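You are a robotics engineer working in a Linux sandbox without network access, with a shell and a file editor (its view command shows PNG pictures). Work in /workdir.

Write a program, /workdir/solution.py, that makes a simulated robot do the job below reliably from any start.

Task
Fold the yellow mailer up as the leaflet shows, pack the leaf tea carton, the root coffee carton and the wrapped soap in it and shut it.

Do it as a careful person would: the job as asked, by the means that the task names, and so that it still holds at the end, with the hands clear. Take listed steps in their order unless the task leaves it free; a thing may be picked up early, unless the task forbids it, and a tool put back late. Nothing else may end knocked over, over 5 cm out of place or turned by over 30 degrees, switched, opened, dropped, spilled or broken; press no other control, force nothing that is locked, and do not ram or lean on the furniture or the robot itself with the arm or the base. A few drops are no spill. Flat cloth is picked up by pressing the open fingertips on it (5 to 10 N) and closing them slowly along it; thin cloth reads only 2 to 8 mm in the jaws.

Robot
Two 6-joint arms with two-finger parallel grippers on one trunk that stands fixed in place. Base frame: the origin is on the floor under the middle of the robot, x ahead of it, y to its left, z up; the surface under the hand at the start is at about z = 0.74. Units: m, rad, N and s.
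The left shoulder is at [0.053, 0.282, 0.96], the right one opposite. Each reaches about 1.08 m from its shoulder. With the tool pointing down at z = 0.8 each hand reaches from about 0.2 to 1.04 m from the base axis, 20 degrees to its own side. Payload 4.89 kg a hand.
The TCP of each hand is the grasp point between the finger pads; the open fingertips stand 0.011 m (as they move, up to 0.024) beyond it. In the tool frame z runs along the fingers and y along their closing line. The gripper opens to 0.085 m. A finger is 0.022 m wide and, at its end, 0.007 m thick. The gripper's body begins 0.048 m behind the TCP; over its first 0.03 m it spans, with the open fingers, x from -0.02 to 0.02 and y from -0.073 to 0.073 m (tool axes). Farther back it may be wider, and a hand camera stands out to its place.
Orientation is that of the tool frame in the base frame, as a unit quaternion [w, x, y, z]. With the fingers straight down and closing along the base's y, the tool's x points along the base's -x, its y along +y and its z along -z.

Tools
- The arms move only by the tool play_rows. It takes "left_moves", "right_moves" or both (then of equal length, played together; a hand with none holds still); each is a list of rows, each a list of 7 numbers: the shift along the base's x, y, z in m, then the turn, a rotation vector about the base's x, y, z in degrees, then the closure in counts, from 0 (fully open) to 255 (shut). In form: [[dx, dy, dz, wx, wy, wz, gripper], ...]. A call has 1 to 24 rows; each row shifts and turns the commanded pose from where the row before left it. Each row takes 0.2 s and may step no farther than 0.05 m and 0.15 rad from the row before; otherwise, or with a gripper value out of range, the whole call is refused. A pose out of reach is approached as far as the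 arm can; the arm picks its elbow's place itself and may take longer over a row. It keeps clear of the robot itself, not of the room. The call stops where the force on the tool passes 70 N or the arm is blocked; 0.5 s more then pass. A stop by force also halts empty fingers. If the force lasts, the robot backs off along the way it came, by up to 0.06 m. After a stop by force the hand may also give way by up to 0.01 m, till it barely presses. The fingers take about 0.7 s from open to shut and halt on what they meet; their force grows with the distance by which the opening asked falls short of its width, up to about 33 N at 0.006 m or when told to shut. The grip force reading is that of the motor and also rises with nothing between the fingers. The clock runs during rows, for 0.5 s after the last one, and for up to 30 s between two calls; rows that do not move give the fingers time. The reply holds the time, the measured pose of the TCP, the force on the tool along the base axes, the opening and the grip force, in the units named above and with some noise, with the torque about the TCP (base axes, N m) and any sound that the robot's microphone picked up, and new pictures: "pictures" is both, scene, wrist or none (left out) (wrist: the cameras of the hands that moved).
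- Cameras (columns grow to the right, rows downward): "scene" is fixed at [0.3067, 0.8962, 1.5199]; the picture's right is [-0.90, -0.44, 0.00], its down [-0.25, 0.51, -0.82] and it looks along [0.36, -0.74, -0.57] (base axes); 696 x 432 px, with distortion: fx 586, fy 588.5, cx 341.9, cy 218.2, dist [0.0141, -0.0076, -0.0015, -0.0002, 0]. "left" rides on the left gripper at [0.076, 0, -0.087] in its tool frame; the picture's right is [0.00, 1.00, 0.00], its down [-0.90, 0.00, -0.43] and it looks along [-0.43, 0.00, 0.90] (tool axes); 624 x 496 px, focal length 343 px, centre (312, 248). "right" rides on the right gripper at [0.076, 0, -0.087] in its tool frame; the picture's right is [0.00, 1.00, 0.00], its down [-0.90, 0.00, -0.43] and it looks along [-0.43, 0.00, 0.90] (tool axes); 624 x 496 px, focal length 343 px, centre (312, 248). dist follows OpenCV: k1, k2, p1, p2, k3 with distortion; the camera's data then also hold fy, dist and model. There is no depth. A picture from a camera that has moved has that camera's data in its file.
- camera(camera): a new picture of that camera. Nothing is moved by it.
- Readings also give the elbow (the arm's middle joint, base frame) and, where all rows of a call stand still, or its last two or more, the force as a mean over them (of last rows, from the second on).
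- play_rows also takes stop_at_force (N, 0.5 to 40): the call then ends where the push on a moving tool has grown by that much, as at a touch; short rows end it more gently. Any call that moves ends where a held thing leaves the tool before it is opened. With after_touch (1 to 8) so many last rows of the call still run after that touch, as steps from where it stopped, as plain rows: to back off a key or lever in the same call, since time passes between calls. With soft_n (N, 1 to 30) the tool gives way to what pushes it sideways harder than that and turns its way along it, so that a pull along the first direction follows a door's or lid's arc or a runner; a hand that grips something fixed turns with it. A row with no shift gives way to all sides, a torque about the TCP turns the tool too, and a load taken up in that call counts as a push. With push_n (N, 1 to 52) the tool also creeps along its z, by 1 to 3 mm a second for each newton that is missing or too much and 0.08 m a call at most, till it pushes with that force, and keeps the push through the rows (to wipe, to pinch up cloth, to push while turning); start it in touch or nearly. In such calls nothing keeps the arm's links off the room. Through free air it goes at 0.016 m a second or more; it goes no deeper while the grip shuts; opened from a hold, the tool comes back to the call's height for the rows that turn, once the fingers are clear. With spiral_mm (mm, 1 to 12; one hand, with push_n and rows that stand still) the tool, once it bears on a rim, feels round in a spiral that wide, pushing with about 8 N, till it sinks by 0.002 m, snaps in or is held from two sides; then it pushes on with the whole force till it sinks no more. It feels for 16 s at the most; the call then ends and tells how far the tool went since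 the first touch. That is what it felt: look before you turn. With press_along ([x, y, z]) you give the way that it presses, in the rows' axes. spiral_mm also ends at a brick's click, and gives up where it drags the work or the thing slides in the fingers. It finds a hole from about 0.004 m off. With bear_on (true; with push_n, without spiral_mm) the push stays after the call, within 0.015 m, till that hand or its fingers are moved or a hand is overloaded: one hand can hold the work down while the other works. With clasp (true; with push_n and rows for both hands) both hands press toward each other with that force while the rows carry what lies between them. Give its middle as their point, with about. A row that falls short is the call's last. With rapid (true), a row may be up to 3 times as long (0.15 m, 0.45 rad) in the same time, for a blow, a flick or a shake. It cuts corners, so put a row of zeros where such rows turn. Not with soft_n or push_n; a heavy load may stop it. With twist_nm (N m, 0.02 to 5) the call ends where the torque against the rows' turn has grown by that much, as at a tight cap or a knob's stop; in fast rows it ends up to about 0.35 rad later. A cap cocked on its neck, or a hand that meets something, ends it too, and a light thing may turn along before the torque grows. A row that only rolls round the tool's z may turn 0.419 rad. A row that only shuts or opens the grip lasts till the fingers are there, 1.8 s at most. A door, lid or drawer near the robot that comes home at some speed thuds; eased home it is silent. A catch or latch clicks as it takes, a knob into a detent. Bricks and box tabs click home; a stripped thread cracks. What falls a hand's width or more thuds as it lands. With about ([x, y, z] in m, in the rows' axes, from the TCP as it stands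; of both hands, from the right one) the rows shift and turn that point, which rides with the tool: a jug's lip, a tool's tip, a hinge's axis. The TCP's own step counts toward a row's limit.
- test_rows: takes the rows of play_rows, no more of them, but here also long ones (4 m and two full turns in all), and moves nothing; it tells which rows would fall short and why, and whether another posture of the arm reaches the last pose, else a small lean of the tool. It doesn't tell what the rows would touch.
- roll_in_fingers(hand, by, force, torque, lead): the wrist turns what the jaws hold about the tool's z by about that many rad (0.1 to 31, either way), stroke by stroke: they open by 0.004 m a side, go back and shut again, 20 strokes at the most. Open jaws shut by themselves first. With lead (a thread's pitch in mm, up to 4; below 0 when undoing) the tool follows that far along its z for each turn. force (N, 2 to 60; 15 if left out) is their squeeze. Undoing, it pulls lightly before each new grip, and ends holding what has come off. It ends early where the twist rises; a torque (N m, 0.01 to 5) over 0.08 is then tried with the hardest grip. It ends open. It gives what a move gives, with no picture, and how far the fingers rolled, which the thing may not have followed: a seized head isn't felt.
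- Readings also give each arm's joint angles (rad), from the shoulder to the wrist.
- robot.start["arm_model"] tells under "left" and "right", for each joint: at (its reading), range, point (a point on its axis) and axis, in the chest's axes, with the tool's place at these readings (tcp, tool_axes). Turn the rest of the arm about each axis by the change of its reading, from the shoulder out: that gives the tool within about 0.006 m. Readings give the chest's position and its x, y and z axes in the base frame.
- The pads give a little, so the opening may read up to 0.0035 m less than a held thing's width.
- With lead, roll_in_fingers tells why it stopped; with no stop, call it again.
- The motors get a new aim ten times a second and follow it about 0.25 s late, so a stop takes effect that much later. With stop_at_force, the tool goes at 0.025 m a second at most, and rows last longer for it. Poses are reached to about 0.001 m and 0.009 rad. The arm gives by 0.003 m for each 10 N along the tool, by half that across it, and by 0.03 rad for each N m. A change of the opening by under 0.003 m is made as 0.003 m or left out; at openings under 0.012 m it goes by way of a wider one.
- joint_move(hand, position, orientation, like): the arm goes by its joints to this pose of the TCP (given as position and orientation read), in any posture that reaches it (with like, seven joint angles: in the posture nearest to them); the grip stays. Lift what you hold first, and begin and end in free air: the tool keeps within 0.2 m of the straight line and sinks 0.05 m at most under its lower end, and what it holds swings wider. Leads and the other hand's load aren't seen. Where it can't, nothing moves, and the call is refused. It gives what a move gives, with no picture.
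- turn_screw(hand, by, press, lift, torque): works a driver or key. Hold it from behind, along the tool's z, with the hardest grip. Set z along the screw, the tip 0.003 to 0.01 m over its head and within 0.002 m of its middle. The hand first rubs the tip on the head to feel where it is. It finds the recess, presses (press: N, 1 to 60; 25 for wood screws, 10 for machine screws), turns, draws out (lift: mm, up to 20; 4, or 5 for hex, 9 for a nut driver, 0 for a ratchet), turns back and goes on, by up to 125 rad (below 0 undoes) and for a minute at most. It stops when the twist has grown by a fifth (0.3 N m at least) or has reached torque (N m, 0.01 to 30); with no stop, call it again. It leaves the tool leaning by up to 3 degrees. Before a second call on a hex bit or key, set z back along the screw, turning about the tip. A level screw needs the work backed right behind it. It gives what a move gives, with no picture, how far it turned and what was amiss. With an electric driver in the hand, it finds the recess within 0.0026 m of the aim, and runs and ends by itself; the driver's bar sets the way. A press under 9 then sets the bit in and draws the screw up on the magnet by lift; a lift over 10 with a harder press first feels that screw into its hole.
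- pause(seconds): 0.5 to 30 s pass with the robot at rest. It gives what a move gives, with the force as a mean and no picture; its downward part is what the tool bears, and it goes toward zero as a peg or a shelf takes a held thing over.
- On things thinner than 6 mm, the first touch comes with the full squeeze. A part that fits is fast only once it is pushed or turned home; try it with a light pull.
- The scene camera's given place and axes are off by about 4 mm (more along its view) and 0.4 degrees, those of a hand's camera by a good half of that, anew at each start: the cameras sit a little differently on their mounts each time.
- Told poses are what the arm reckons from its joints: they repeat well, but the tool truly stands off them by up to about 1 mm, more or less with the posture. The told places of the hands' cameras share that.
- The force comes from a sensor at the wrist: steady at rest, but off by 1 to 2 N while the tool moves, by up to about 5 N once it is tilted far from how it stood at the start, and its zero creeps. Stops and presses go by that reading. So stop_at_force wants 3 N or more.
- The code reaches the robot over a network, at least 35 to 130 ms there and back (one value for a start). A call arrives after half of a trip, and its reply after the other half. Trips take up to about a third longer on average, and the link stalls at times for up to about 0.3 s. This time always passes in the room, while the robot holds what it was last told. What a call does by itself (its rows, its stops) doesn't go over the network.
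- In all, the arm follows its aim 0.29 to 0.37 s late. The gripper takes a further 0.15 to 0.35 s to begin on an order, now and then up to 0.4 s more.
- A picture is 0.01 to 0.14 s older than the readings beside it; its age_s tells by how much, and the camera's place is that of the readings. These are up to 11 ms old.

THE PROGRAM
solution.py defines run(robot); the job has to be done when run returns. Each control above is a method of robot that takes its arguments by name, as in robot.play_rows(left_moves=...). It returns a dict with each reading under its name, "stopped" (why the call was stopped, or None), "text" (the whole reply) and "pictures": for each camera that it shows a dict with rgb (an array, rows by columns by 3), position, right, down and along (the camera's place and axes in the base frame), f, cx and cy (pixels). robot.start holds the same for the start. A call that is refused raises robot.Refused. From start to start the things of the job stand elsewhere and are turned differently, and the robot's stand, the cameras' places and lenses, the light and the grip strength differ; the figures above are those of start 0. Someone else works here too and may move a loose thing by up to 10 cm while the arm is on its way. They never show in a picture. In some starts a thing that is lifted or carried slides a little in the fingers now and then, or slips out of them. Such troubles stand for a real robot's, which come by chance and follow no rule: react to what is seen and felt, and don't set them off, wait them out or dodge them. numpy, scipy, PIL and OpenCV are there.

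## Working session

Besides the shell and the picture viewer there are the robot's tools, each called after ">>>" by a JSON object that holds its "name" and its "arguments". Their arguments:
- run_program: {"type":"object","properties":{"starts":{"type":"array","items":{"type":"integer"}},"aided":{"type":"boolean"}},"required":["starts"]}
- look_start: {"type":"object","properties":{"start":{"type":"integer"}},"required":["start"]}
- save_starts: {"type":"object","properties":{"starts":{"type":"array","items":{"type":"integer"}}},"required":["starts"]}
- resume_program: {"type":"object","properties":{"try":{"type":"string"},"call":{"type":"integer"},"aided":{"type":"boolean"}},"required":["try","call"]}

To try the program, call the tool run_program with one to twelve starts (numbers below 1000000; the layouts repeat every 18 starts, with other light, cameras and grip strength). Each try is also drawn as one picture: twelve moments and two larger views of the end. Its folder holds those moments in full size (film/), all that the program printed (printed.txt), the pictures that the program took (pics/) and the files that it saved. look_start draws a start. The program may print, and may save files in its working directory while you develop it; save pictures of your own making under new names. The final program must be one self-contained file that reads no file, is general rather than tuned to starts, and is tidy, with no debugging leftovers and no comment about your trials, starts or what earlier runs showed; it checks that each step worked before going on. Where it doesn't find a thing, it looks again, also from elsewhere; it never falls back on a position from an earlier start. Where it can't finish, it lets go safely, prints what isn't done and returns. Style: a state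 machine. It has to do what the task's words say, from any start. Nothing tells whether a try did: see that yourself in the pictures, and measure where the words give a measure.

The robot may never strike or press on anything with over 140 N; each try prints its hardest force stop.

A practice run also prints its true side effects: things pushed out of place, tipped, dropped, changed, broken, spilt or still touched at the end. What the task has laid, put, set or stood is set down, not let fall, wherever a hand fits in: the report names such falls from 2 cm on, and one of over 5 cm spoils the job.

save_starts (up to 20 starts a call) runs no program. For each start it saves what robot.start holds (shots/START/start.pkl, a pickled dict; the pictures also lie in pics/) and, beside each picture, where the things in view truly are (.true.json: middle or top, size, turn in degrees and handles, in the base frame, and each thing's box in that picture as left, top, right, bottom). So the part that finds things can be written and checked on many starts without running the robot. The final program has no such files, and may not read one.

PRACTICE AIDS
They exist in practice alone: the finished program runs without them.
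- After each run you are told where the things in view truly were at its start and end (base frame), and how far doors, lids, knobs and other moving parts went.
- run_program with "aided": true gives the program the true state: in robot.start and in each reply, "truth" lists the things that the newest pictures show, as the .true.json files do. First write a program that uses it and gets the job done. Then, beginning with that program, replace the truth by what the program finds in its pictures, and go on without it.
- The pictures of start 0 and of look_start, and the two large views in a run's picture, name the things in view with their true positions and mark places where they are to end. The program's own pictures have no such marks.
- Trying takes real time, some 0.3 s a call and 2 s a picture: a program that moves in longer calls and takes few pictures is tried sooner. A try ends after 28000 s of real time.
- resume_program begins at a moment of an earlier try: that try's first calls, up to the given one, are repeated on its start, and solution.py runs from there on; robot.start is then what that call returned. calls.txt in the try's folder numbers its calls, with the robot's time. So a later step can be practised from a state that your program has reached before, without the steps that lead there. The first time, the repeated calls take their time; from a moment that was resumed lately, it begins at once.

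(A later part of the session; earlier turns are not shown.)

```bash
cd /workdir && cat src/c_hands.py src/d_strokes.py
```

```text
# ---------------------------------------------------------------- moving

DOWN = np.diag([-1.0, 1.0, -1.0])
PAD_HALF = 11.0     # half the width of a finger
PAD_END = 4.7       # thickness of a finger at its very end


def leaning(forward):
    """Fingers down, jaws across the mailer, the hand leaning back toward the robot."""
    return turn(y=-forward) @ DOWN


def splayed(s, outward, forward):
    """Like leaning, with the hand also leaning out to side s."""
    return turn(y=-forward) @ turn(x=-s * outward) @ DOWN


def sideways(s, dip):
    """Fingers pointing in from side s and dipping below level, jaws along the mailer's x."""
    return turn(x=-s * (90 - dip)) @ turn(z=90 * s) @ DOWN


def tip_reach(width):
    """How far the fingertips stand beyond the TCP at this opening."""
    return 10.8 + 0.945 * (np.sqrt(57 ** 2 - (width / 2 - 5.2) ** 2) - 43.1)


class Pose(NamedTuple):
    tip: np.ndarray     # midway between the ends of the fingers
    axes: np.ndarray
    width: float

    @property
    def tcp(self):
        return self.tip - self.axes[:, 2] * tip_reach(self.width)

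    def shifted(self, x=0.0, y=0.0, z=0.0):
        return self._replace(tip=self.tip + vec(x, y, z))

    def opened(self, width):
        return self._replace(width=width)

    def placed(self, place):
        return Pose(placed(self.tip, place), turn(z=place[2]) @ self.axes, self.width)

    def seen_from(self, place):
        return Pose(seen_from(self.tip, place), turn(z=-place[2]) @ self.axes, self.width)

    def turn_to(self, goal):
        return Rotation.from_matrix(goal.axes @ self.axes.T).as_rotvec(degrees=True)

    def toward(self, goal, part):
        return Pose(self.tip + part * (goal.tip - self.tip), turn(*part * self.turn_to(goal)) @ self.axes,
                    self.width + part * (goal.width - self.width))

    def row_to(self, goal):
        closure = int(np.clip(round(255 * (1 - goal.width / 85.3)), 0, 255))
        return ((goal.tcp - self.tcp) / 1000).tolist() + self.turn_to(goal).tolist() + [closure]


class Hands:
    """Moves the fingertips along paths of poses. Paths are given in the frame of the place `frame`."""

    ROWS_A_CALL = 24

    def __init__(self, robot):
        self.robot = robot
        self.reply = robot.start
        self.frame = vec(0, 0, 0)
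        self.aim = {hand: self._measured(hand, self.width(hand)) for hand in HANDS}
        self.clicks = 0
        self.carrying = False

    def width(self, hand):
        return 1000 * self.reply[f"{hand}_width"]

    def grip(self, hand):
        return self.reply[f"{hand}_gripper_force"]

    def force(self, hand):
        return np.array(self.reply[f"{hand}_force"]) @ turn(z=self.frame[2])

    def pose(self, hand):
        """Where the hand was last sent."""
        return self.aim[hand].seen_from(self.frame)

    def tip(self, hand):
        """Where the fingertips are."""
        return self._measured(hand, self.width(hand)).seen_from(self.frame).tip

    def pause(self, seconds):
        self._note(self.robot.pause(seconds=seconds))

    def reaches(self, hand, *path):
        poses = [self.aim[hand]] + [pose.placed(self.frame) for pose in path]
        rows = [a.row_to(b) for a, b in zip(poses, poses[1:])]
        return "fall short" not in self.robot.test_rows(**{f"{hand}_moves": rows})["text"]

    def move(self, hand, *path, **options):
        return self.move_both({hand: path}, **options)

    def move_both(self, paths, step=45.0, swing=8.0, touch=None):
        """Follow the paths, at most step mm and swing degrees a row.

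        With touch, the move ends where the push on the tool grows by that many N; tells whether it did.
        """
        legs = max(len(path) for path in paths.values())
        goals = [{**self.aim, **{hand: path[min(leg, len(path) - 1)].placed(self.frame)
                                 for hand, path in paths.items()}} for leg in range(legs)]
        moving, options = list(paths), {"stop_at_force": touch} if touch else {}
        todo = self._divide(goals, step, swing)
        while todo:
            batch = todo[:self.ROWS_A_CALL]
            rows = {f"{hand}_moves": [a[hand].row_to(b[hand]) for a, b in zip([self.aim] + batch, batch)]
                    for hand in moving}
            self._note(self.robot.play_rows(**rows, **options))
            stopped, text = self.reply["stopped"], self.reply["text"]
            if not stopped and "out of reach" not in text:
                self.aim, todo = batch[-1], todo[len(batch):]
                continue
            row = re.search(r"stopped in row (\d+)", text)
            todo = todo[(int(row[1]) if row else len(batch)) - 1:]
            self.aim = {hand: self._measured(hand, todo[0][hand].width) for hand in HANDS}
            if "left the tool" in text and not self.carrying:
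                moving, todo = HANDS, self._divide(todo, step, swing)
            elif touch and stopped and "blocked" not in text:
                return True
            else:
                raise StepFailed(f"the arm could not finish its move ({stopped or 'out of reach'})")
        return False

    def _divide(self, goals, step, swing):
        """The aims of both hands after each row on the way through the goals."""
        aims = []
        for here, there in zip([self.aim] + goals, goals):
            count = 1
            for hand in HANDS:
                a, b = here[hand], there[hand]
                way, angle = np.linalg.norm(b.tip - a.tip), np.linalg.norm(a.turn_to(b))
                tcp_way = way + 0.45 * angle + 0.4 * abs(b.width - a.width)
                count = max(count, int(np.ceil(max(way / step, angle / swing, tcp_way / 48) - 1e-6)))
            aims += [{hand: here[hand].toward(there[hand], (i + 1) / count) for hand in HANDS} for i in range(count)]
        return aims

    def _measured(self, hand, width):
        axes = Rotation.from_quat(np.roll(self.reply[f"{hand}_orientation"], -1)).as_matrix()
        tcp = 1000 * np.array(self.reply[f"{hand}_position"]) - TABLE_TOP
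        return Pose(tcp + axes[:, 2] * tip_reach(width), axes, width)

    def _note(self, reply):
        self.reply = reply
        self.clicks += sum(line.count("click") for line in reply["text"].splitlines() if line.startswith("heard"))


# ---------------------------------------------------------------- strokes
# Poses in the mailer's frame. s is the side of the hand (1 left, -1 right) and u a distance toward that side.
# The pads grip the card too well to slide on it, so each stroke follows the arc of the panel that it folds.

def lookout(s):
    """From here the hand's camera sees the whole mailer."""
    return Pose(vec(0, s * 230, 160), sideways(s, 20), 85)


def stand_by(s, axes, width):
    """Room to turn the hand, beside the mailer."""
    return Pose(vec(-40, s * 220, 150), axes, width)


def on_base(x, y, axes, width):
    """Fingertips just touching the card where it lies on the table."""
    return Pose(vec(x, y, CARD + PAD_HALF * abs(axes[2, 0]) + (width / 2 + PAD_END) * abs(axes[2, 1])), axes, width)


def pinning(s):
    """Shut fingers on the base, off its middle, clear of the walls."""
    return on_base(5, s * 36, splayed(s, 5, 10), 0)


def on_side_wall(s, u):
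    """Both fingertips just touching the top of a rolled side wall."""
    return Pose(vec(-12, s * (u - PAD_HALF * sin(18)), 65 + PAD_HALF * cos(18)), sideways(s, 18), 60)


def behind_wall(end, angle, radius, y, axes):
    """Shut fingertips on the outer face of the back (end 1) or front (end -1) wall, folded by angle."""
    along, inward = vec(end * cos(angle), 0, sin(angle)), vec(-end * sin(angle), 0, cos(angle))
    stand_off = CARD / 2 + PAD_HALF * abs(axes[:, 0] @ inward) + PAD_END * abs(axes[:, 1] @ inward)
    return Pose(vec(end * HALF_DEPTH, y, CARD / 2) + radius * along - stand_off * inward, axes, 0)


def behind_wing_root(s, angle):
    """Shut fingers as a rod behind the flat lid and back wall, folded by angle."""
    return Pose(vec(HALF_DEPTH + 122 * cos(angle), s * 104, 122 * sin(angle)), sideways(s, 25), 0)


def ear_strokes(s, end):
    """The way in that sweeps an ear round against its wall, and the way out."""
    def at(inside, u, z, axes=splayed(s, 52, 8)):
        return Pose(vec(end * (HALF_DEPTH - inside), s * u, z), axes, 0)

    steep = splayed(s, 48, 14 if end > 0 else 0)
    return ([at(-50, 175, 35), at(-50, 125, 25), at(-10, 128, 25), at(14, 128, 25), at(30, 112, 25), at(34, 97, 27),
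             at(36, 82, 30, steep), at(18, 66, 32, steep)], [at(33, 82, 30, steep), at(30, 175, 35)])


def upright_stroke(s, end):
    """Pushes a front or back wall that has leant out upright again."""
    front = [(-100, 150, 50), (-100, 75, 50), (-66, 75, 50), (-66, 75, 50), (-90, 75, 50), (-90, 175, 50)]
    back = [(135, 175, 110), (135, 122, 110), (62, 122, 122), (62, 122, 122), (85, 122, 122), (85, 180, 110)]
    return [Pose(vec(x, s * u, z), splayed(s, 52, 8), 0) for x, u, z in (back if end > 0 else front)]


def inner_pad(s, x, u, z, outward, forward, width):
    """The pose that has the end of the inner finger's pad at x, u, z."""
    return Pose(vec(x, s * (u + width / 2 * cos(outward)), z - width / 2 * sin(outward)),
                splayed(s, outward, forward), width)


def raise_side_stroke(s):
    """Reaches under the overhanging side panel and stands it up."""
    def under(angle, x, gap, outward, forward, width=0):
        u, z = HALF_WIDTH + 104 * cos(angle) + gap * sin(angle), CARD / 2 + 104 * sin(angle) - gap * cos(angle)
        return inner_pad(s, x, u, z, outward, forward, width)

    return ([Pose(vec(-90, s * 200, 70), leaning(45), 0), under(0, -80, 42, 0, 45), under(0, -38, 42, 0, 45)]
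            + [under(angle, -38, 28 - 0.3 * angle, 0.9 * angle, 45) for angle in range(0, 61, 6)]
            + [under(65, -25, 7, 50, 30), under(70, 0, 6, 45, 8), under(70, 0, 6, 45, 8, 30)]
            + [under(angle, 0, 6, 80 - angle / 2, 8, 60) for angle in range(70, 91, 5)])


def roll_side_stroke(s):
    """Rolls the inner wall over the ears, the jaws coming down astride the side wall."""
    def over(angle):
        radius = np.interp(angle, [0, 90, 150], [41, 42, 53])
        gap = np.interp(angle, [0, 60], [6, CARD / 2])
        u = np.interp(angle, [90, 180], [HALF_WIDTH, 92.2]) - radius * sin(angle) + gap * cos(angle)
        return inner_pad(s, 0, u, 63 + radius * cos(angle) + gap * sin(angle), max(0, 35 - 0.27 * angle), 8,
                         60 if angle < 105 else min(60, 102 - u))

    return [over(angle) for angle in (*range(10, 121, 10), *range(125, 161, 5))]


def on_wing(s, angle):
    """The near finger on the outside of a wing folded by angle; toward 160 the far one backs the lid."""
    corner, radius = (vec(-13, 6), 47) if angle < 54 else (vec(-PAD_END, 0), 36.8) if angle < 90 else (vec(0, 0), 32.1)
    x = HALF_DEPTH - radius * sin(angle) + CARD / 2 * cos(angle) - corner[0]
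    u = LID_HALF + radius * cos(angle) + CARD / 2 * sin(angle) - corner[1] + PAD_HALF * sin(15)
    width = np.interp(angle, [110, 160], [42, HALF_DEPTH + CARD / 2 - x])
    return Pose(vec(x + width / 2, s * u, 118), sideways(s, 15), width)


def on_flap(s, angle, radius, width):
    """Jaws round the flap of the upright lid, folded by angle."""
    return Pose(vec(HALF_DEPTH - radius * sin(angle), s * 30, HEIGHT + LID + radius * cos(angle)),
                turn(y=-angle) @ sideways(s, 80), width)


def astride_flap(s, rise):
    """One finger on the lid, raised by rise, and one on the flap, which is bent in further as the lid sinks."""
    bend = np.interp(rise, [42, 55, 72, 85, 90], [115, 100, 74, 58, 46])
    slope, lean = bend - rise, max(0, bend / 2 - rise)
    crease = vec(HALF_DEPTH - LID * cos(rise), s * 10, HEIGHT + LID * sin(rise))
    corner, radius = (vec(-13, 0, 6), 45) if slope < -36 else (vec(-PAD_END, 0, 0), 34.7) if slope < 0 else (0, 30)
    pad = crease - radius * vec(cos(slope), 0, sin(slope)) + CARD / 2 * vec(-sin(slope), 0, cos(slope)) - corner
    jaw_line, lid_normal = vec(cos(lean), 0, sin(lean)), vec(sin(rise), 0, cos(rise))
    width = max(34, (CARD / 2 + (crease - pad) @ lid_normal) / (jaw_line @ lid_normal))
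    return Pose(pad + jaw_line * width / 2, turn(y=-lean) @ sideways(s, 90), width)


def on_lid(s, rise, lean=0, width=60):
    """The far finger alone on the lid, raised by rise."""
    pad = vec(HALF_DEPTH, s * 10, HEIGHT) + turn(y=rise) @ vec(-74, 0, CARD / 2)
    return Pose(pad - width / 2 * vec(cos(lean), 0, sin(lean)), turn(y=-lean) @ sideways(s, 90), width)
```

```bash
cd /workdir && sed -n 1,330p src/e_job.py
```

```text
# ---------------------------------------------------------------- the job

class State(Enum):
    SURVEY = "finding the mailer, the goods and the table's edge"
    MAKE_ROOM = "making room for the blank"
    BACK_WALL = "raising the back wall"
    FRONT_WALL = "raising the front wall"
    EARS = "folding the ears in"
    SIDE_WALLS = "rolling the side walls in"
    PACK = "packing the goods"
    WINGS = "folding the lid's wings"
    FLAP = "folding the tuck flap"
    SHUT = "shutting the lid"
    DONE = "done"


class Grasp(NamedTuple):
    hand: str
    pose: Pose      # in the frame of the good, as wide as the good is


TIPPING_DEPTH = 62      # table's edge to the base's middle when the front wall overhangs
OVERHANG_DEPTH = 24     # ... when the side panels overhang
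SAFE_DEPTH = 75         # ... when the mailer stands wholly on the table
CARRY_HEIGHT = 32       # clears the other goods
MOST_SETBACKS = 6       # in one state
ENDS = {"front": -1, "back": 1}


class Job:
    """One method for each state. It returns when its step is seen to be done, and raises StepFailed if not.

    Flat card can't be picked off the table, so the blank is slid over the table's edge, where a finger gets under
    it. Creases spring back, so each one is overfolded and held. One hand holds the mailer while the other works.
    """

    def __init__(self, robot):
        self.hands, self.eyes, self.refused = Hands(robot), Eyes(robot), robot.Refused
        self.folds = {}         # crease angles, by panel
        self.goods = {}         # last seen places of the goods
        self.views = []         # the views in which the mailer was last found
        self.edge = None        # frame on the table's front edge, x toward the table
        self.near = self.far = None     # the hand on the mailer's side of the robot, and the other one
        self.load = None        # the good in a hand, and the grasp on it
        self.finished = set()   # the parts of steps that need not be done again

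    @property
    def place(self):
        return self.hands.frame

    def _unturned(self, pose):
        """A pose that goes with the mailer's position but not with its yaw."""
        return pose.seen_from(vec(0, 0, self.place[2]))

    # ---- finding the mailer

    def _fit_mailer(self, views, guess, least_share=0.4):
        loose = [name for name in ("back wall", "front wall") if name in self.folds]
        fit = fit_mailer(views, guess, self.folds, loose)
        place, folds = fit.values[:3], {**self.folds, **dict(zip(loose, fit.values[3:]))}
        if fit.share < least_share:
            return False
        self.hands.frame, self.folds, self.views = place, folds, views
        return True

    def _search_mailer(self, views, middle, span, yaws):
        xs, ys = (centre + np.arange(-span, span + 1, 20) for centre in middle[:2])
        x, y, yaw = search_mailer(views, self.folds, xs, ys, yaws)
        near = np.arange(-15, 16, 5)
        return self._fit_mailer(views, search_mailer(views, self.folds, x + near, y + near, yaw + near / 2), 0.3)

    def _track(self):
        """Correct the mailer's place, with the hands where they are."""
        views = self.eyes.look()
        if not self._fit_mailer(views, self.place) or explained(views, mailer_faces(self.place, self.folds)) < 0.88:
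            raise StepFailed("the mailer is not where it was")

    def _observe(self):
        """Take both hands to their lookouts and find the mailer, from higher up if need be."""
        for rise in (0, 0, 120, 0):
            before = self.place
            self.hands.move_both({hand: [self._unturned(lookout(s).shifted(z=rise))] for hand, s in SIDE.items()})
            views = self.eyes.look()
            found = self._fit_mailer(views, before, 0.6) or self._search_mailer(
                views, before, 160, before[2] + np.arange(-60, 61, 10))
            if found and not rise and np.linalg.norm(self.place - before) < 20:
                return
        raise StepFailed("the mailer is not to be found")

    def _angle(self, panel):
        self.folds[panel] = measure_fold(self.views, self.place, self.folds, panel)
        return self.folds[panel]

    def _confirm(self, expected, tolerance):
        """Look whether the creases stand at the expected angles."""
        self.folds.update(expected)
        self._observe()
        wrong = [f"the {panel} stands at {self.folds[panel]:.0f} degrees"
                 for panel, angle in expected.items() if abs(self._angle(panel) - angle) > tolerance]
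        if wrong:
            raise StepFailed(" and ".join(wrong))

    # ---- holding and sliding the mailer

    def _press(self, poses, force):
        """Bear down with about force N a hand on what the fingertips touch at these poses."""
        hands = self.hands
        hands.move_both({hand: [pose.shifted(z=25)] for hand, pose in poses.items()})
        hands.move_both({hand: [pose.shifted(z=12)] for hand, pose in poses.items()}, step=10)
        unloaded = {hand: hands.force(hand)[2] for hand in poses}
        hands.move_both({hand: [pose.shifted(z=-force / 4)] for hand, pose in poses.items()}, step=6)
        for _ in range(4):
            missing = {hand: force - (hands.force(hand)[2] - unloaded[hand]) for hand in poses}
            if max(missing.values()) < 0.2 * force:
                return
            hands.move_both({hand: [hands.pose(hand).shifted(z=-np.clip(missing[hand] / 3, 0, 4))] for hand in poses})
        raise StepFailed("the fingers find nothing to bear on")

    def _check_hold(self, hand, pose):
        self._track()
        if np.linalg.norm(self.hands.tip(hand) - pose.tip) > 9:
            raise StepFailed(f"the {hand} hand holds the mailer in the wrong place")

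    def _hold_base(self, hand, pose, force):
        above = pose.shifted(x=-20, z=110)
        self.hands.move(hand, stand_by(SIDE[hand], pose.axes, pose.width), above)
        self._track()
        self._press({hand: pose}, force)
        self._check_hold(hand, pose)

    def _pin_base(self, hand):
        """Hold the base with the shut fingers, which leaves room for the other hand."""
        self._hold_base(hand, pinning(SIDE[hand]), 25)

    def _release_base(self, *holders):
        poses = {hand: self.hands.pose(hand) for hand in holders}
        self.hands.move_both({hand: [pose.shifted(z=15), pose.shifted(z=30), pose.shifted(x=-20, z=120),
                                     stand_by(SIDE[hand], pose.axes, pose.width)] for hand, pose in poses.items()})

    def _hold_side(self, hand, u=95):
        s = SIDE[hand]
        self.hands.move(hand, on_side_wall(s, u).shifted(y=s * 60, z=35))
        self._track()
        self._press({hand: on_side_wall(s, u)}, 24)
        self._check_hold(hand, on_side_wall(s, u))

    def _release_side(self, hand):
        pose = self.hands.pose(hand)
        self.hands.move(hand, pose.shifted(z=25), pose.shifted(y=SIDE[hand] * 80, z=45), step=20)

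    def _at_depth(self, depth):
        """The place square to the table's edge and that far in from it, straight across from the present one."""
        across = seen_from(vec(*self.place[:2], 0), self.edge)[1]
        return vec(*placed(vec(depth, across, 0), self.edge)[:2], self.edge[2])

    def _slide(self, depth, slack, skew):
        """Slide the mailer under the fingertips to that depth, within slack mm, and square within skew degrees."""
        def arrived(slack=slack, skew=skew):
            off = self._at_depth(depth) - self.place
            return np.linalg.norm(off[:2]) < slack and (abs(wrap(off[2])) < skew or len(grips) < 2)

        hands = self.hands
        grips = {hand: on_base(5, s * 185, leaning(15), 0) for hand, s in SIDE.items()
                 if self.folds.get(f"{hand} outer wall", 0) < 15}
        if len(grips) < 2:
            hand = self.far if self.near in grips else self.near
            grips[hand] = pinning(SIDE[hand])
        for _ in range(3):
            if arrived():
                return
            hands.move_both({hand: [stand_by(SIDE[hand], grip.axes, 0), grip.shifted(x=-20, z=110)]
                             for hand, grip in grips.items()})
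            self._track()
            self._press(grips, 11)
            for _ in range(4):
                goal = self._at_depth(depth)
                goal[2] = self.place[2] + np.clip(wrap(goal[2] - self.place[2]), -40, 40)
                way = np.linspace(self.place, goal, 2 + int(abs(goal[2] - self.place[2]) / 3))[1:]
                hands.move_both({hand: [hands.pose(hand).placed(place).seen_from(self.place) for place in way]
                                 for hand in grips}, step=10)
                hands.frame = goal
                self._track()
                if arrived(2, 0.7) or abs(wrap(self.place[2] - self.edge[2])) > 10:
                    break
            self._release_base(*grips)
            self._observe()
        if not arrived():
            raise StepFailed("the mailer does not slide to its place")

    # ---- handling the goods

    def _feel_edge(self, hand):
        """A point of the table's front edge beside the blank, found by a light touch."""
        hands = self.hands
        for ahead in (-215, -265, -315):
            start = Pose(vec(ahead, SIDE[hand] * 265, -8), DOWN, 0)
            hands.move(hand, start.shifted(z=120), start.shifted(z=30))
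            if hands.move(hand, start, step=6, touch=4):
                hands.move(hand, start.shifted(z=40))
                continue
            touched = hands.move(hand, start.shifted(x=200), step=9, touch=4)
            point = placed(hands.tip(hand) + vec(PAD_HALF, 0, 0), hands.frame)
            hands.move(hand, hands.pose(hand).shifted(x=-25), hands.pose(hand).shifted(x=-25, z=150))
            if touched:
                return point
        raise StepFailed("the table's edge is not to be felt")

    def _find_good(self, good):
        """Look for a good where it was last seen, then all round the mailer; returns its place."""
        last = seen_from(vec(*self.goods.get(good, self.place)[:2], 0), self.place)
        first = "left" if last[1] > 0 else "right"
        for hand, x, u in [(first, 0, 260), (OTHER[first], 0, 260), (first, -80, 400), (OTHER[first], -80, 400)]:
            self.hands.move(hand, self._unturned(Pose(vec(x, SIDE[hand] * u, 280), DOWN, 85)))
            place = find_good(self.eyes.look(hand), good, self.place, 500)
            if place is not None:
                self.goods[good] = place
                return place
        raise StepFailed(f"the {good.name} is not to be found")

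    def _on_good(self, pose, place, floor=0.0):
        """A pose given in the frame of a good at place, in the mailer's frame."""
        return pose.shifted(z=floor).placed(place).seen_from(self.place)

    def _choose_grasp(self, good, place):
        """A grasp in reach: across the good's width if that can be, else across its length."""
        hand = "left" if seen_from(vec(*place[:2], 0), self.place)[1] > 0 else "right"
        for quarter, width in ((0, good.width), (90, good.length)):
            for heading in sorted(wrap(place[2] + quarter + vec(0, 180)), key=lambda h: abs(h + 15 * SIDE[hand])):
                spin = turn(z=heading - place[2])
                pose = Pose(spin @ vec(2, 0, 10), spin @ leaning(20 if width == good.width else 28), width)
                there = self._on_good(pose, place)
                if abs(heading) < 130 and self.hands.reaches(hand, there.shifted(x=8, z=90), there.shifted(x=8)):
                    return Grasp(hand, pose)
        raise StepFailed(f"the {good.name} is out of reach")

    def _pick(self, good):
        """Grip a good gently and lift it; returns the grasp."""
        hands = self.hands
        for _ in range(4):
            place = self._find_good(good)
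            grasp = hand, pose = self._choose_grasp(good, place)
            wide = pose.opened(min(pose.width + 22, 85))
            hands.move(hand, self._on_good(wide, place, 90), self._on_good(wide, place, 35))
            closer = find_good(self.eyes.look(hand), good, place, 20)
            if closer is None or np.linalg.norm((closer - place)[:2]) > 15 or abs(wrap(closer[2] - place[2], 180)) > 10:
                hands.move(hand, self._on_good(wide, place, 120))
                continue
            place = self.goods[good] = vec(*closer[:2], place[2] + wrap(closer[2] - place[2], 180))
            hands.move(hand, self._on_good(wide, place, 22))
            if hands.move(hand, self._on_good(wide, place), step=6, touch=5):
                hands.move(hand, self._on_good(wide, place, 120))
                continue
            tight = pose.opened(pose.width - 2.7)
            hands.move(hand, *[self._on_good(tight, place)] * 2)
            if self._holds(grasp):
                self.load, hands.carrying = (good, grasp), True
                self._carry(self._on_good(pose, place, CARRY_HEIGHT))
                return grasp
            hands.move(hand, *[self._on_good(wide, place)] * 3, self._on_good(wide, place, 120))
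        raise StepFailed(f"the {good.name} could not be picked up")

    def _holds(self, grasp):
        return self.hands.grip(grasp.hand) > 1.2 and abs(self.hands.width(grasp.hand) - grasp.pose.width) < 4

    def _carry(self, *path):
        """Move the held good along a path and feel whether it is still there."""
        good, grasp = self.load
        width = self.hands.pose(grasp.hand).width
        self.hands.move(grasp.hand, *[pose.opened(width) for pose in path], step=25)
        if not self._holds(grasp):
            raise StepFailed(f"the {good.name} slipped out of the fingers")

    def _set_down(self, place, floor):
        """Lower the held good onto place till it rests there, and let go."""
        good, grasp = self.load
        hand, hands = grasp.hand, self.hands
        there = self._on_good(grasp.pose, place, floor).opened(hands.pose(hand).width)
        if hands.move(hand, there, step=8, touch=5) and hands.tip(hand)[2] > there.tip[2] + 12:
            self._carry(there.shifted(z=85))
            raise StepFailed(f"something is in the way of the {good.name}")
        self.load, hands.carrying, self.goods[good] = None, False, place
        there = hands.pose(hand).opened(grasp.pose.width + 5)
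        hands.move(hand, there, there, there, there.shifted(z=25), there.shifted(x=-10, z=90))

    def _in_the_way(self, spot, clearance):
        """Whether the blank comes that close to a spot when it is slid out over the table's edge."""
        tipping, overhang = self._at_depth(TIPPING_DEPTH), self._at_depth(OVERHANG_DEPTH)
        way = np.vstack([np.linspace(self.place, tipping, 8), np.linspace(tipping, overhang, 3)])
        points = np.vstack([np.vstack(mailer_faces(place, {})) for place in way])
        return np.linalg.norm(points[:, :2] - spot[:2], axis=1).min() < clearance

    def _free_spot(self, good):
        """The nearest spot for a good that is in easy reach, clear of the blank and of the other goods."""
        here = self.goods[good]
        s = np.sign(seen_from(vec(*here[:2], 0), self.place)[1])
        spots = placed(grid(np.arange(0, 221, 10), s * np.arange(200, 311, 10), 0), self._at_depth(TIPPING_DEPTH))
        others = [place for other, place in self.goods.items() if other != good]
        for spot in sorted(spots.reshape(-1, 3), key=lambda spot: np.linalg.norm(spot[:2] - here[:2])):
            if (spot[0] < 860 and all(np.linalg.norm(spot[:2] - other[:2]) > 100 for other in others)
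                    and not self._in_the_way(spot, 55)):
                return spot
        raise StepFailed(f"there is no room for the {good.name}")

    def _shift_good(self, good):
        """Set a good down at a free spot, lengthways to the mailer."""
        spot = self._free_spot(good)
        grasp = self._pick(good)
        heading = np.degrees(np.arctan2(*grasp.pose.axes[1::-1, 2]))
        place = vec(*spot[:2], min((0, 180), key=lambda yaw: abs(wrap(yaw + heading - 10 * SIDE[grasp.hand]))))
        self._carry(self._on_good(grasp.pose, place, CARRY_HEIGHT))
        self._set_down(place, 0)
        self._find_good(good)

    def _packed(self, good, views):
        """Where a good lies in the mailer, in the mailer's frame; None if it is not in it."""
        place = find_good(views, good, self.place, 60, CARD)
        if place is None:
            return None
        x, y, _ = seen_from(vec(*place[:2], 0), self.place)
        return vec(x, y, wrap(place[2] - self.place[2], 180)) if abs(x) < 40 and abs(y) < 75 else None

    def _pack_good(self, good):
        hands = self.hands
        grasp = self._pick(good)
        hand, s = grasp.hand, SIDE[grasp.hand]
        heading = np.degrees(np.arctan2(*grasp.pose.axes[1::-1, 2]))
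        lifted = hands.pose(hand)
        beside = Pose(vec(-5, s * 240, lifted.tip[2]), leaning(20), 0)
```

```bash
cd /workdir && sed -n 330,600p src/e_job.py
```

```text
        beside = Pose(vec(-5, s * 240, lifted.tip[2]), leaning(20), 0)
        self._carry(lifted.shifted(y=s * max(0, 240 - s * lifted.tip[1])), beside)
        self._track()
        slot = vec(*placed(vec(5, 30 * good.slot, 0), self.place)[:2], self.place[2] - heading)
        over = self._on_good(grasp.pose, slot, 82)
        self._carry(beside.shifted(y=-s * 50, z=50), over.shifted(x=-8), over.shifted(z=-8))
        self._set_down(slot, CARD)
        if good.slot:
            beside = Pose(vec(7, -12 * good.slot, 12), leaning(15), 0)
            pushed = beside.shifted(y=35.5 * good.slot)
            hands.move(hand, *[beside.shifted(x=-8, z=60)] * 3, beside.shifted(z=20))
            hands.move(hand, beside, pushed, step=6)
            hands.move(hand, pushed.shifted(y=-5 * good.slot), beside.shifted(x=-10, z=80))
        hands.move(hand, Pose(vec(-5, 0, 120), leaning(8), 85))
        lies = self._packed(good, self.eyes.look(hand))
        hands.move(hand, stand_by(s, leaning(8), 85))
        if lies is None:
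            raise StepFailed(f"the {good.name} is not in the mailer")

    def _once(self, step, part):
        if (step.__name__, part) not in self.finished:
            step(part)
            self.finished.add((step.__name__, part))

    # ---- the states

    def survey(self):
        hands, views = self.hands, self.eyes.look()
        for y in (0, 250, -250, None):
            if self._search_mailer(views, vec(750, 0), 440, np.arange(-180, 180, 10)):
                break
            if y is None:
                raise StepFailed("the blank is not to be found")
            hands.move_both({hand: [Pose(vec(680, y + s * 200, 350), DOWN, 85)] for hand, s in SIDE.items()})
            views = self.eyes.look()
        rough = self.place
        hands.frame = vec(*rough[:2], 0)
        views = []
        for x, u, z, spin in ((20, 170, 300, -90), (20, 170, 110, -90), (-20, 230, 330, 0)):
            hands.move_both({hand: [Pose(vec(x, s * u, z), turn(z=s * spin) @ DOWN, 85)] for hand, s in SIDE.items()})
            views += self.eyes.look(*(HANDS if spin else CAMERAS))
        place = self.eyes.learn(views, rough)
        left, right = (self._feel_edge(hand) for hand in HANDS)
        self.edge = vec(*right[:2], np.degrees(np.arctan2(right[0] - left[0], left[1] - right[1])))
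        hands.frame = place
        self.near = "left" if place[1] > 0 else "right"
        self.far = OTHER[self.near]
        for good in GOODS:
            seen = find_good(views[-2:], good, place, 500)
            self.goods[good] = self._find_good(good) if seen is None else seen
        self._observe()
        return State.MAKE_ROOM

    def make_room(self):
        for good in GOODS:
            place = self.goods[good]
            in_the_way = any(self._in_the_way(point, 8) for point in good.faces(place, 0)[0][::3])
            self.hands.move_both({hand: [self._unturned(stand_by(s, DOWN, 85))] for hand, s in SIDE.items()})
            if in_the_way or self._choose_grasp(good, place).pose.width != good.width:
                self._shift_good(good)
        self._observe()
        return State.BACK_WALL

    def back_wall(self):
        hands, near, far, s = self.hands, self.near, self.far, SIDE[self.near]
        self._slide(TIPPING_DEPTH, 2.5, 1.2)
        rod, tipper = Pose(vec(170, s * 104, 35), sideways(s, 25), 0), on_base(-100, 0, leaning(68), 85)
        hands.move_both({near: [rod.shifted(x=-40, y=s * 90, z=80), rod.shifted(y=s * 60, z=20)],
                         far: [stand_by(-s, leaning(40), 85), tipper.shifted(x=-10, z=110), tipper.shifted(z=40)]})
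        self._track()
        hands.move_both({near: [rod.shifted(y=s * 56)], far: [tipper.shifted(z=7)]})
        hands.move(far, tipper.shifted(z=-13), step=4)
        hands.move(near, rod, step=20)
        hands.move(far, tipper.shifted(z=27), step=6)
        self._press({far: tipper.shifted(x=80)}, 28)

        def wall(angle, radius, u=65, dip=70):
            return behind_wall(1, angle, radius, s * u, sideways(s, dip))

        hands.move(near, *[behind_wing_root(s, angle) for angle in range(25, 131, 7)])
        hands.move(near, wall(135, 122, 104, 45), wall(135, 115, 70), wall(132, 60), wall(132, 48), step=10)
        hands.move(near, *[wall(angle, 48) for angle in range(138, 163, 6)])
        hands.pause(4)
        hands.move(near, wall(150, 48), wall(140, 48), wall(132, 48), wall(132, 115, 70), wall(132, 122, 104, 45),
                   behind_wing_root(s, 126), step=15)
        hands.move(near, *[behind_wing_root(s, angle) for angle in range(120, 69, -10)],
                   behind_wing_root(s, 70).shifted(y=s * 90))
        hands.move(far, tipper.shifted(x=80, z=9), tipper.shifted(x=65, z=22), tipper.shifted(z=30),
                   tipper.shifted(x=-10, z=110), stand_by(-s, leaning(40), 85))
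        self._confirm({"back wall": 89}, 14)
        return State.FRONT_WALL

    def front_wall(self):
        hands, near, far, s = self.hands, self.near, self.far, SIDE[self.far]
        self._slide(TIPPING_DEPTH, 6, 3)
        self._hold_base(near, on_base(19, -s * 35, leaning(12), 85), 28)

        def wall(angle):
            return behind_wall(-1, angle, 50, s * 55, leaning(60))

        below = Pose(vec(-100, s * 55, -30), leaning(60), 0)
        hands.move(far, stand_by(s, leaning(40), 0), below.shifted(x=-35, y=s * 40, z=130), below.shifted(x=-35, z=50),
                   below.shifted(x=-35), below, *[wall(angle) for angle in range(0, 163, 9)])
        hands.pause(4)
        hands.move(far, *[wall(angle) for angle in range(150, 69, -10)], below.shifted(x=-30, y=s * 25, z=90),
                   below.shifted(x=-20, y=s * 120, z=150), stand_by(s, leaning(40), 0))
        self._release_base(near)
        self._confirm({"front wall": 87}, 15)
        return State.EARS

    def ears(self):
        for hand in (self.far, self.near):
            self._once(self._fold_ears, hand)
        return State.SIDE_WALLS

    def _fold_ears(self, hand):
        hands, s = self.hands, SIDE[hand]
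        self._slide(OVERHANG_DEPTH, 6, 4)
        self._pin_base(OTHER[hand])
        hands.move(hand, stand_by(s, splayed(s, 52, 8), 0), Pose(vec(-110, s * 190, 70), splayed(s, 52, 8), 0))
        for end in ENDS.values():
            way_in, way_out = ear_strokes(s, end)
            hands.move(hand, *way_in[:2])
            hands.move(hand, *way_in[2:], step=10)
            hands.pause(3)
            hands.move(hand, *way_out, *upright_stroke(s, end), step=22)
        hands.move(hand, stand_by(s, splayed(s, 52, 8), 0))
        self._release_base(OTHER[hand])
        self._confirm({f"{hand} {end} ear": 88 for end in ENDS}, 25)

    def side_walls(self):
        for hand in (self.near, self.far):
            self._once(self._side_wall, hand)
        return State.PACK

    def _side_wall(self, hand):
        hands, s = self.hands, SIDE[hand]
        self._slide(OVERHANG_DEPTH, 3.5, 1.2)
        self._pin_base(OTHER[hand])
        clicks = hands.clicks
        hands.move(hand, stand_by(s, leaning(40), 0), *raise_side_stroke(s), step=30)
        hands.move(hand, *roll_side_stroke(s))
        pinch = Pose(vec(0, s * 95.2, 9), leaning(8), 0)
        hands.move(hand, *[pinch.shifted(y=-s * 7.2).opened(26)] * 2, *[pinch] * 3, step=2)
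        hands.move(hand, *[pinch.opened(25)] * 3, pinch.shifted(x=-8, z=71).opened(25),
                   *[pinch.shifted(x=-8, z=69)] * 3)
        for height in (49, 46, 43, 40):
            if hands.clicks < clicks + 2:
                hands.move(hand, pinch.shifted(x=-8, y=-s * 1.2, z=height), step=4)
        hands.move(hand, pinch.shifted(x=-15, z=100), stand_by(s, leaning(8), 0))
        self._release_base(OTHER[hand])
        self.folds.update({f"{hand} wall top": 90, f"{hand} inner wall": 90})
        self._confirm({f"{hand} outer wall": 90}, 8)
        if hands.clicks == clicks:
            raise StepFailed(f"the tabs of the {hand} wall did not click home")

    def pack(self):
        self._slide(SAFE_DEPTH, 6, 15)
        for good in GOODS:
            self._once(self._pack_good, good)
        self._observe()
        return State.WINGS

    def wings(self):
        for hand in (self.far, self.near):
            self._once(self._fold_wing, hand)
        return State.FLAP

    def _fold_wing(self, hand):
        hands, s = self.hands, SIDE[hand]
        self._hold_side(OTHER[hand])
        hands.move(hand, on_wing(s, 0).shifted(x=12, y=s * 55), on_wing(s, 0).shifted(x=12))
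        hands.move(hand, *[on_wing(s, angle) for angle in (*range(0, 111, 10), *range(115, 161, 5), 160, 160)], step=10)
        hands.pause(3)
        hands.move(hand, *[on_wing(s, angle) for angle in range(155, 79, -5)], on_wing(s, 80).shifted(y=s * 80), step=20)
        self._release_side(OTHER[hand])
        self._confirm({f"{hand} wing": 97}, 15)

    def flap(self):
        hands, hand, s = self.hands, self.near, SIDE[self.near]
        self._hold_side(self.far)
        above = on_flap(s, 0, 85, 45)
        hands.move(hand, above.shifted(x=-50, y=s * 170), above, on_flap(s, 0, 25, 45))
        hands.move(hand, *[on_flap(s, 0, 25, width) for width in (30, 15, 0, 0, 0)])
        if hands.width(hand) < 1.5:
            raise StepFailed("the flap is not between the fingers")
        hands.move(hand, *[on_flap(s, angle, 25, 0) for angle in range(5, 86, 5)])
        hands.pause(2)
        hands.move(hand, *[on_flap(s, angle, 25, 0) for angle in range(80, 49, -5)],
                   *[on_flap(s, 50, 25, width) for width in (15, 30, 30, 30)], on_flap(s, 50, 85, 30),
                   on_flap(s, 50, 85, 30).shifted(y=s * 190))
        self._release_side(self.far)
        self._confirm({"flap": 46}, 20)
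        return State.SHUT

    def shut(self):
        hands, hand, s = self.hands, self.near, SIDE[self.near]
        self._hold_side(self.far, 97)
        above = astride_flap(s, 90).shifted(z=35)
        hands.move(hand, above.shifted(x=-50, y=s * 190), above)
        hands.move(hand, *[astride_flap(s, rise) for rise in range(90, 23, -3)], step=10)
        hands.move(hand, on_lid(s, 22, 28, 50), on_lid(s, 18, 15), *[on_lid(s, rise) for rise in (10, 7, 4, 2, 0)],
                   on_lid(s, 0).shifted(z=-4))
        hands.pause(4)
        hands.move(hand, on_lid(s, 0).shifted(z=30), on_lid(s, 0).shifted(y=s * 100, z=110))
        self._release_side(self.far)
        self.folds["flap"] = 90
        self._confirm({"lid": 90}, 5)
        return State.DONE

    # ---- after a failure

    def let_go(self):
        """Put back what a hand holds and take both hands off the work, as far as that can be done."""
        hands = self.hands
        if self.load and self._holds(self.load[1]):
            with suppress(StepFailed, self.refused):
                good, grasp = self.load
                back = self._on_good(grasp.pose, self.goods[good], CARRY_HEIGHT)
                self._carry(back._replace(tip=vec(hands.tip(grasp.hand)[0], back.tip[1], hands.tip(grasp.hand)[2])), back)
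                self._set_down(self.goods[good], 0)
        self.load, hands.carrying = None, False
        for hand in sorted(HANDS, key=lambda hand: hands.force(hand)[2]):
            with suppress(StepFailed, self.refused):
                pose = hands.pose(hand)
                eased = pose.shifted(z=12).opened(max(pose.width, 20))
                clear = eased.shifted(*-60 * pose.axes[:, 2])
                hands.move(hand, *[pose.opened(eased.width)] * 2, eased, clear,
                           clear.shifted(z=max(0, 150 - clear.tip[2])), step=20)

    def take_stock(self):
        """Find the mailer and measure its creases anew."""
        self._observe()
        for panel in PANELS:
            if panel != "base":
                self._angle(panel)


def run(robot):
    job, state, setbacks = Job(robot), State.SURVEY, 0
    while state is not State.DONE and setbacks < MOST_SETBACKS:
        try:
            if setbacks and state is not State.SURVEY:
                job.take_stock()
            state, setbacks = getattr(job, state.name.lower())(), 0
        except (StepFailed, robot.Refused) as trouble:
            print(f"Setback while {state.value}: {trouble}.")
            setbacks += 1
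            job.let_go()
    undone = [step.value for step in list(State)[list(State).index(state):-1]]
    print(f"Not done: {'; '.join(undone)}." if undone else "The mailer is folded, packed and shut.")
```

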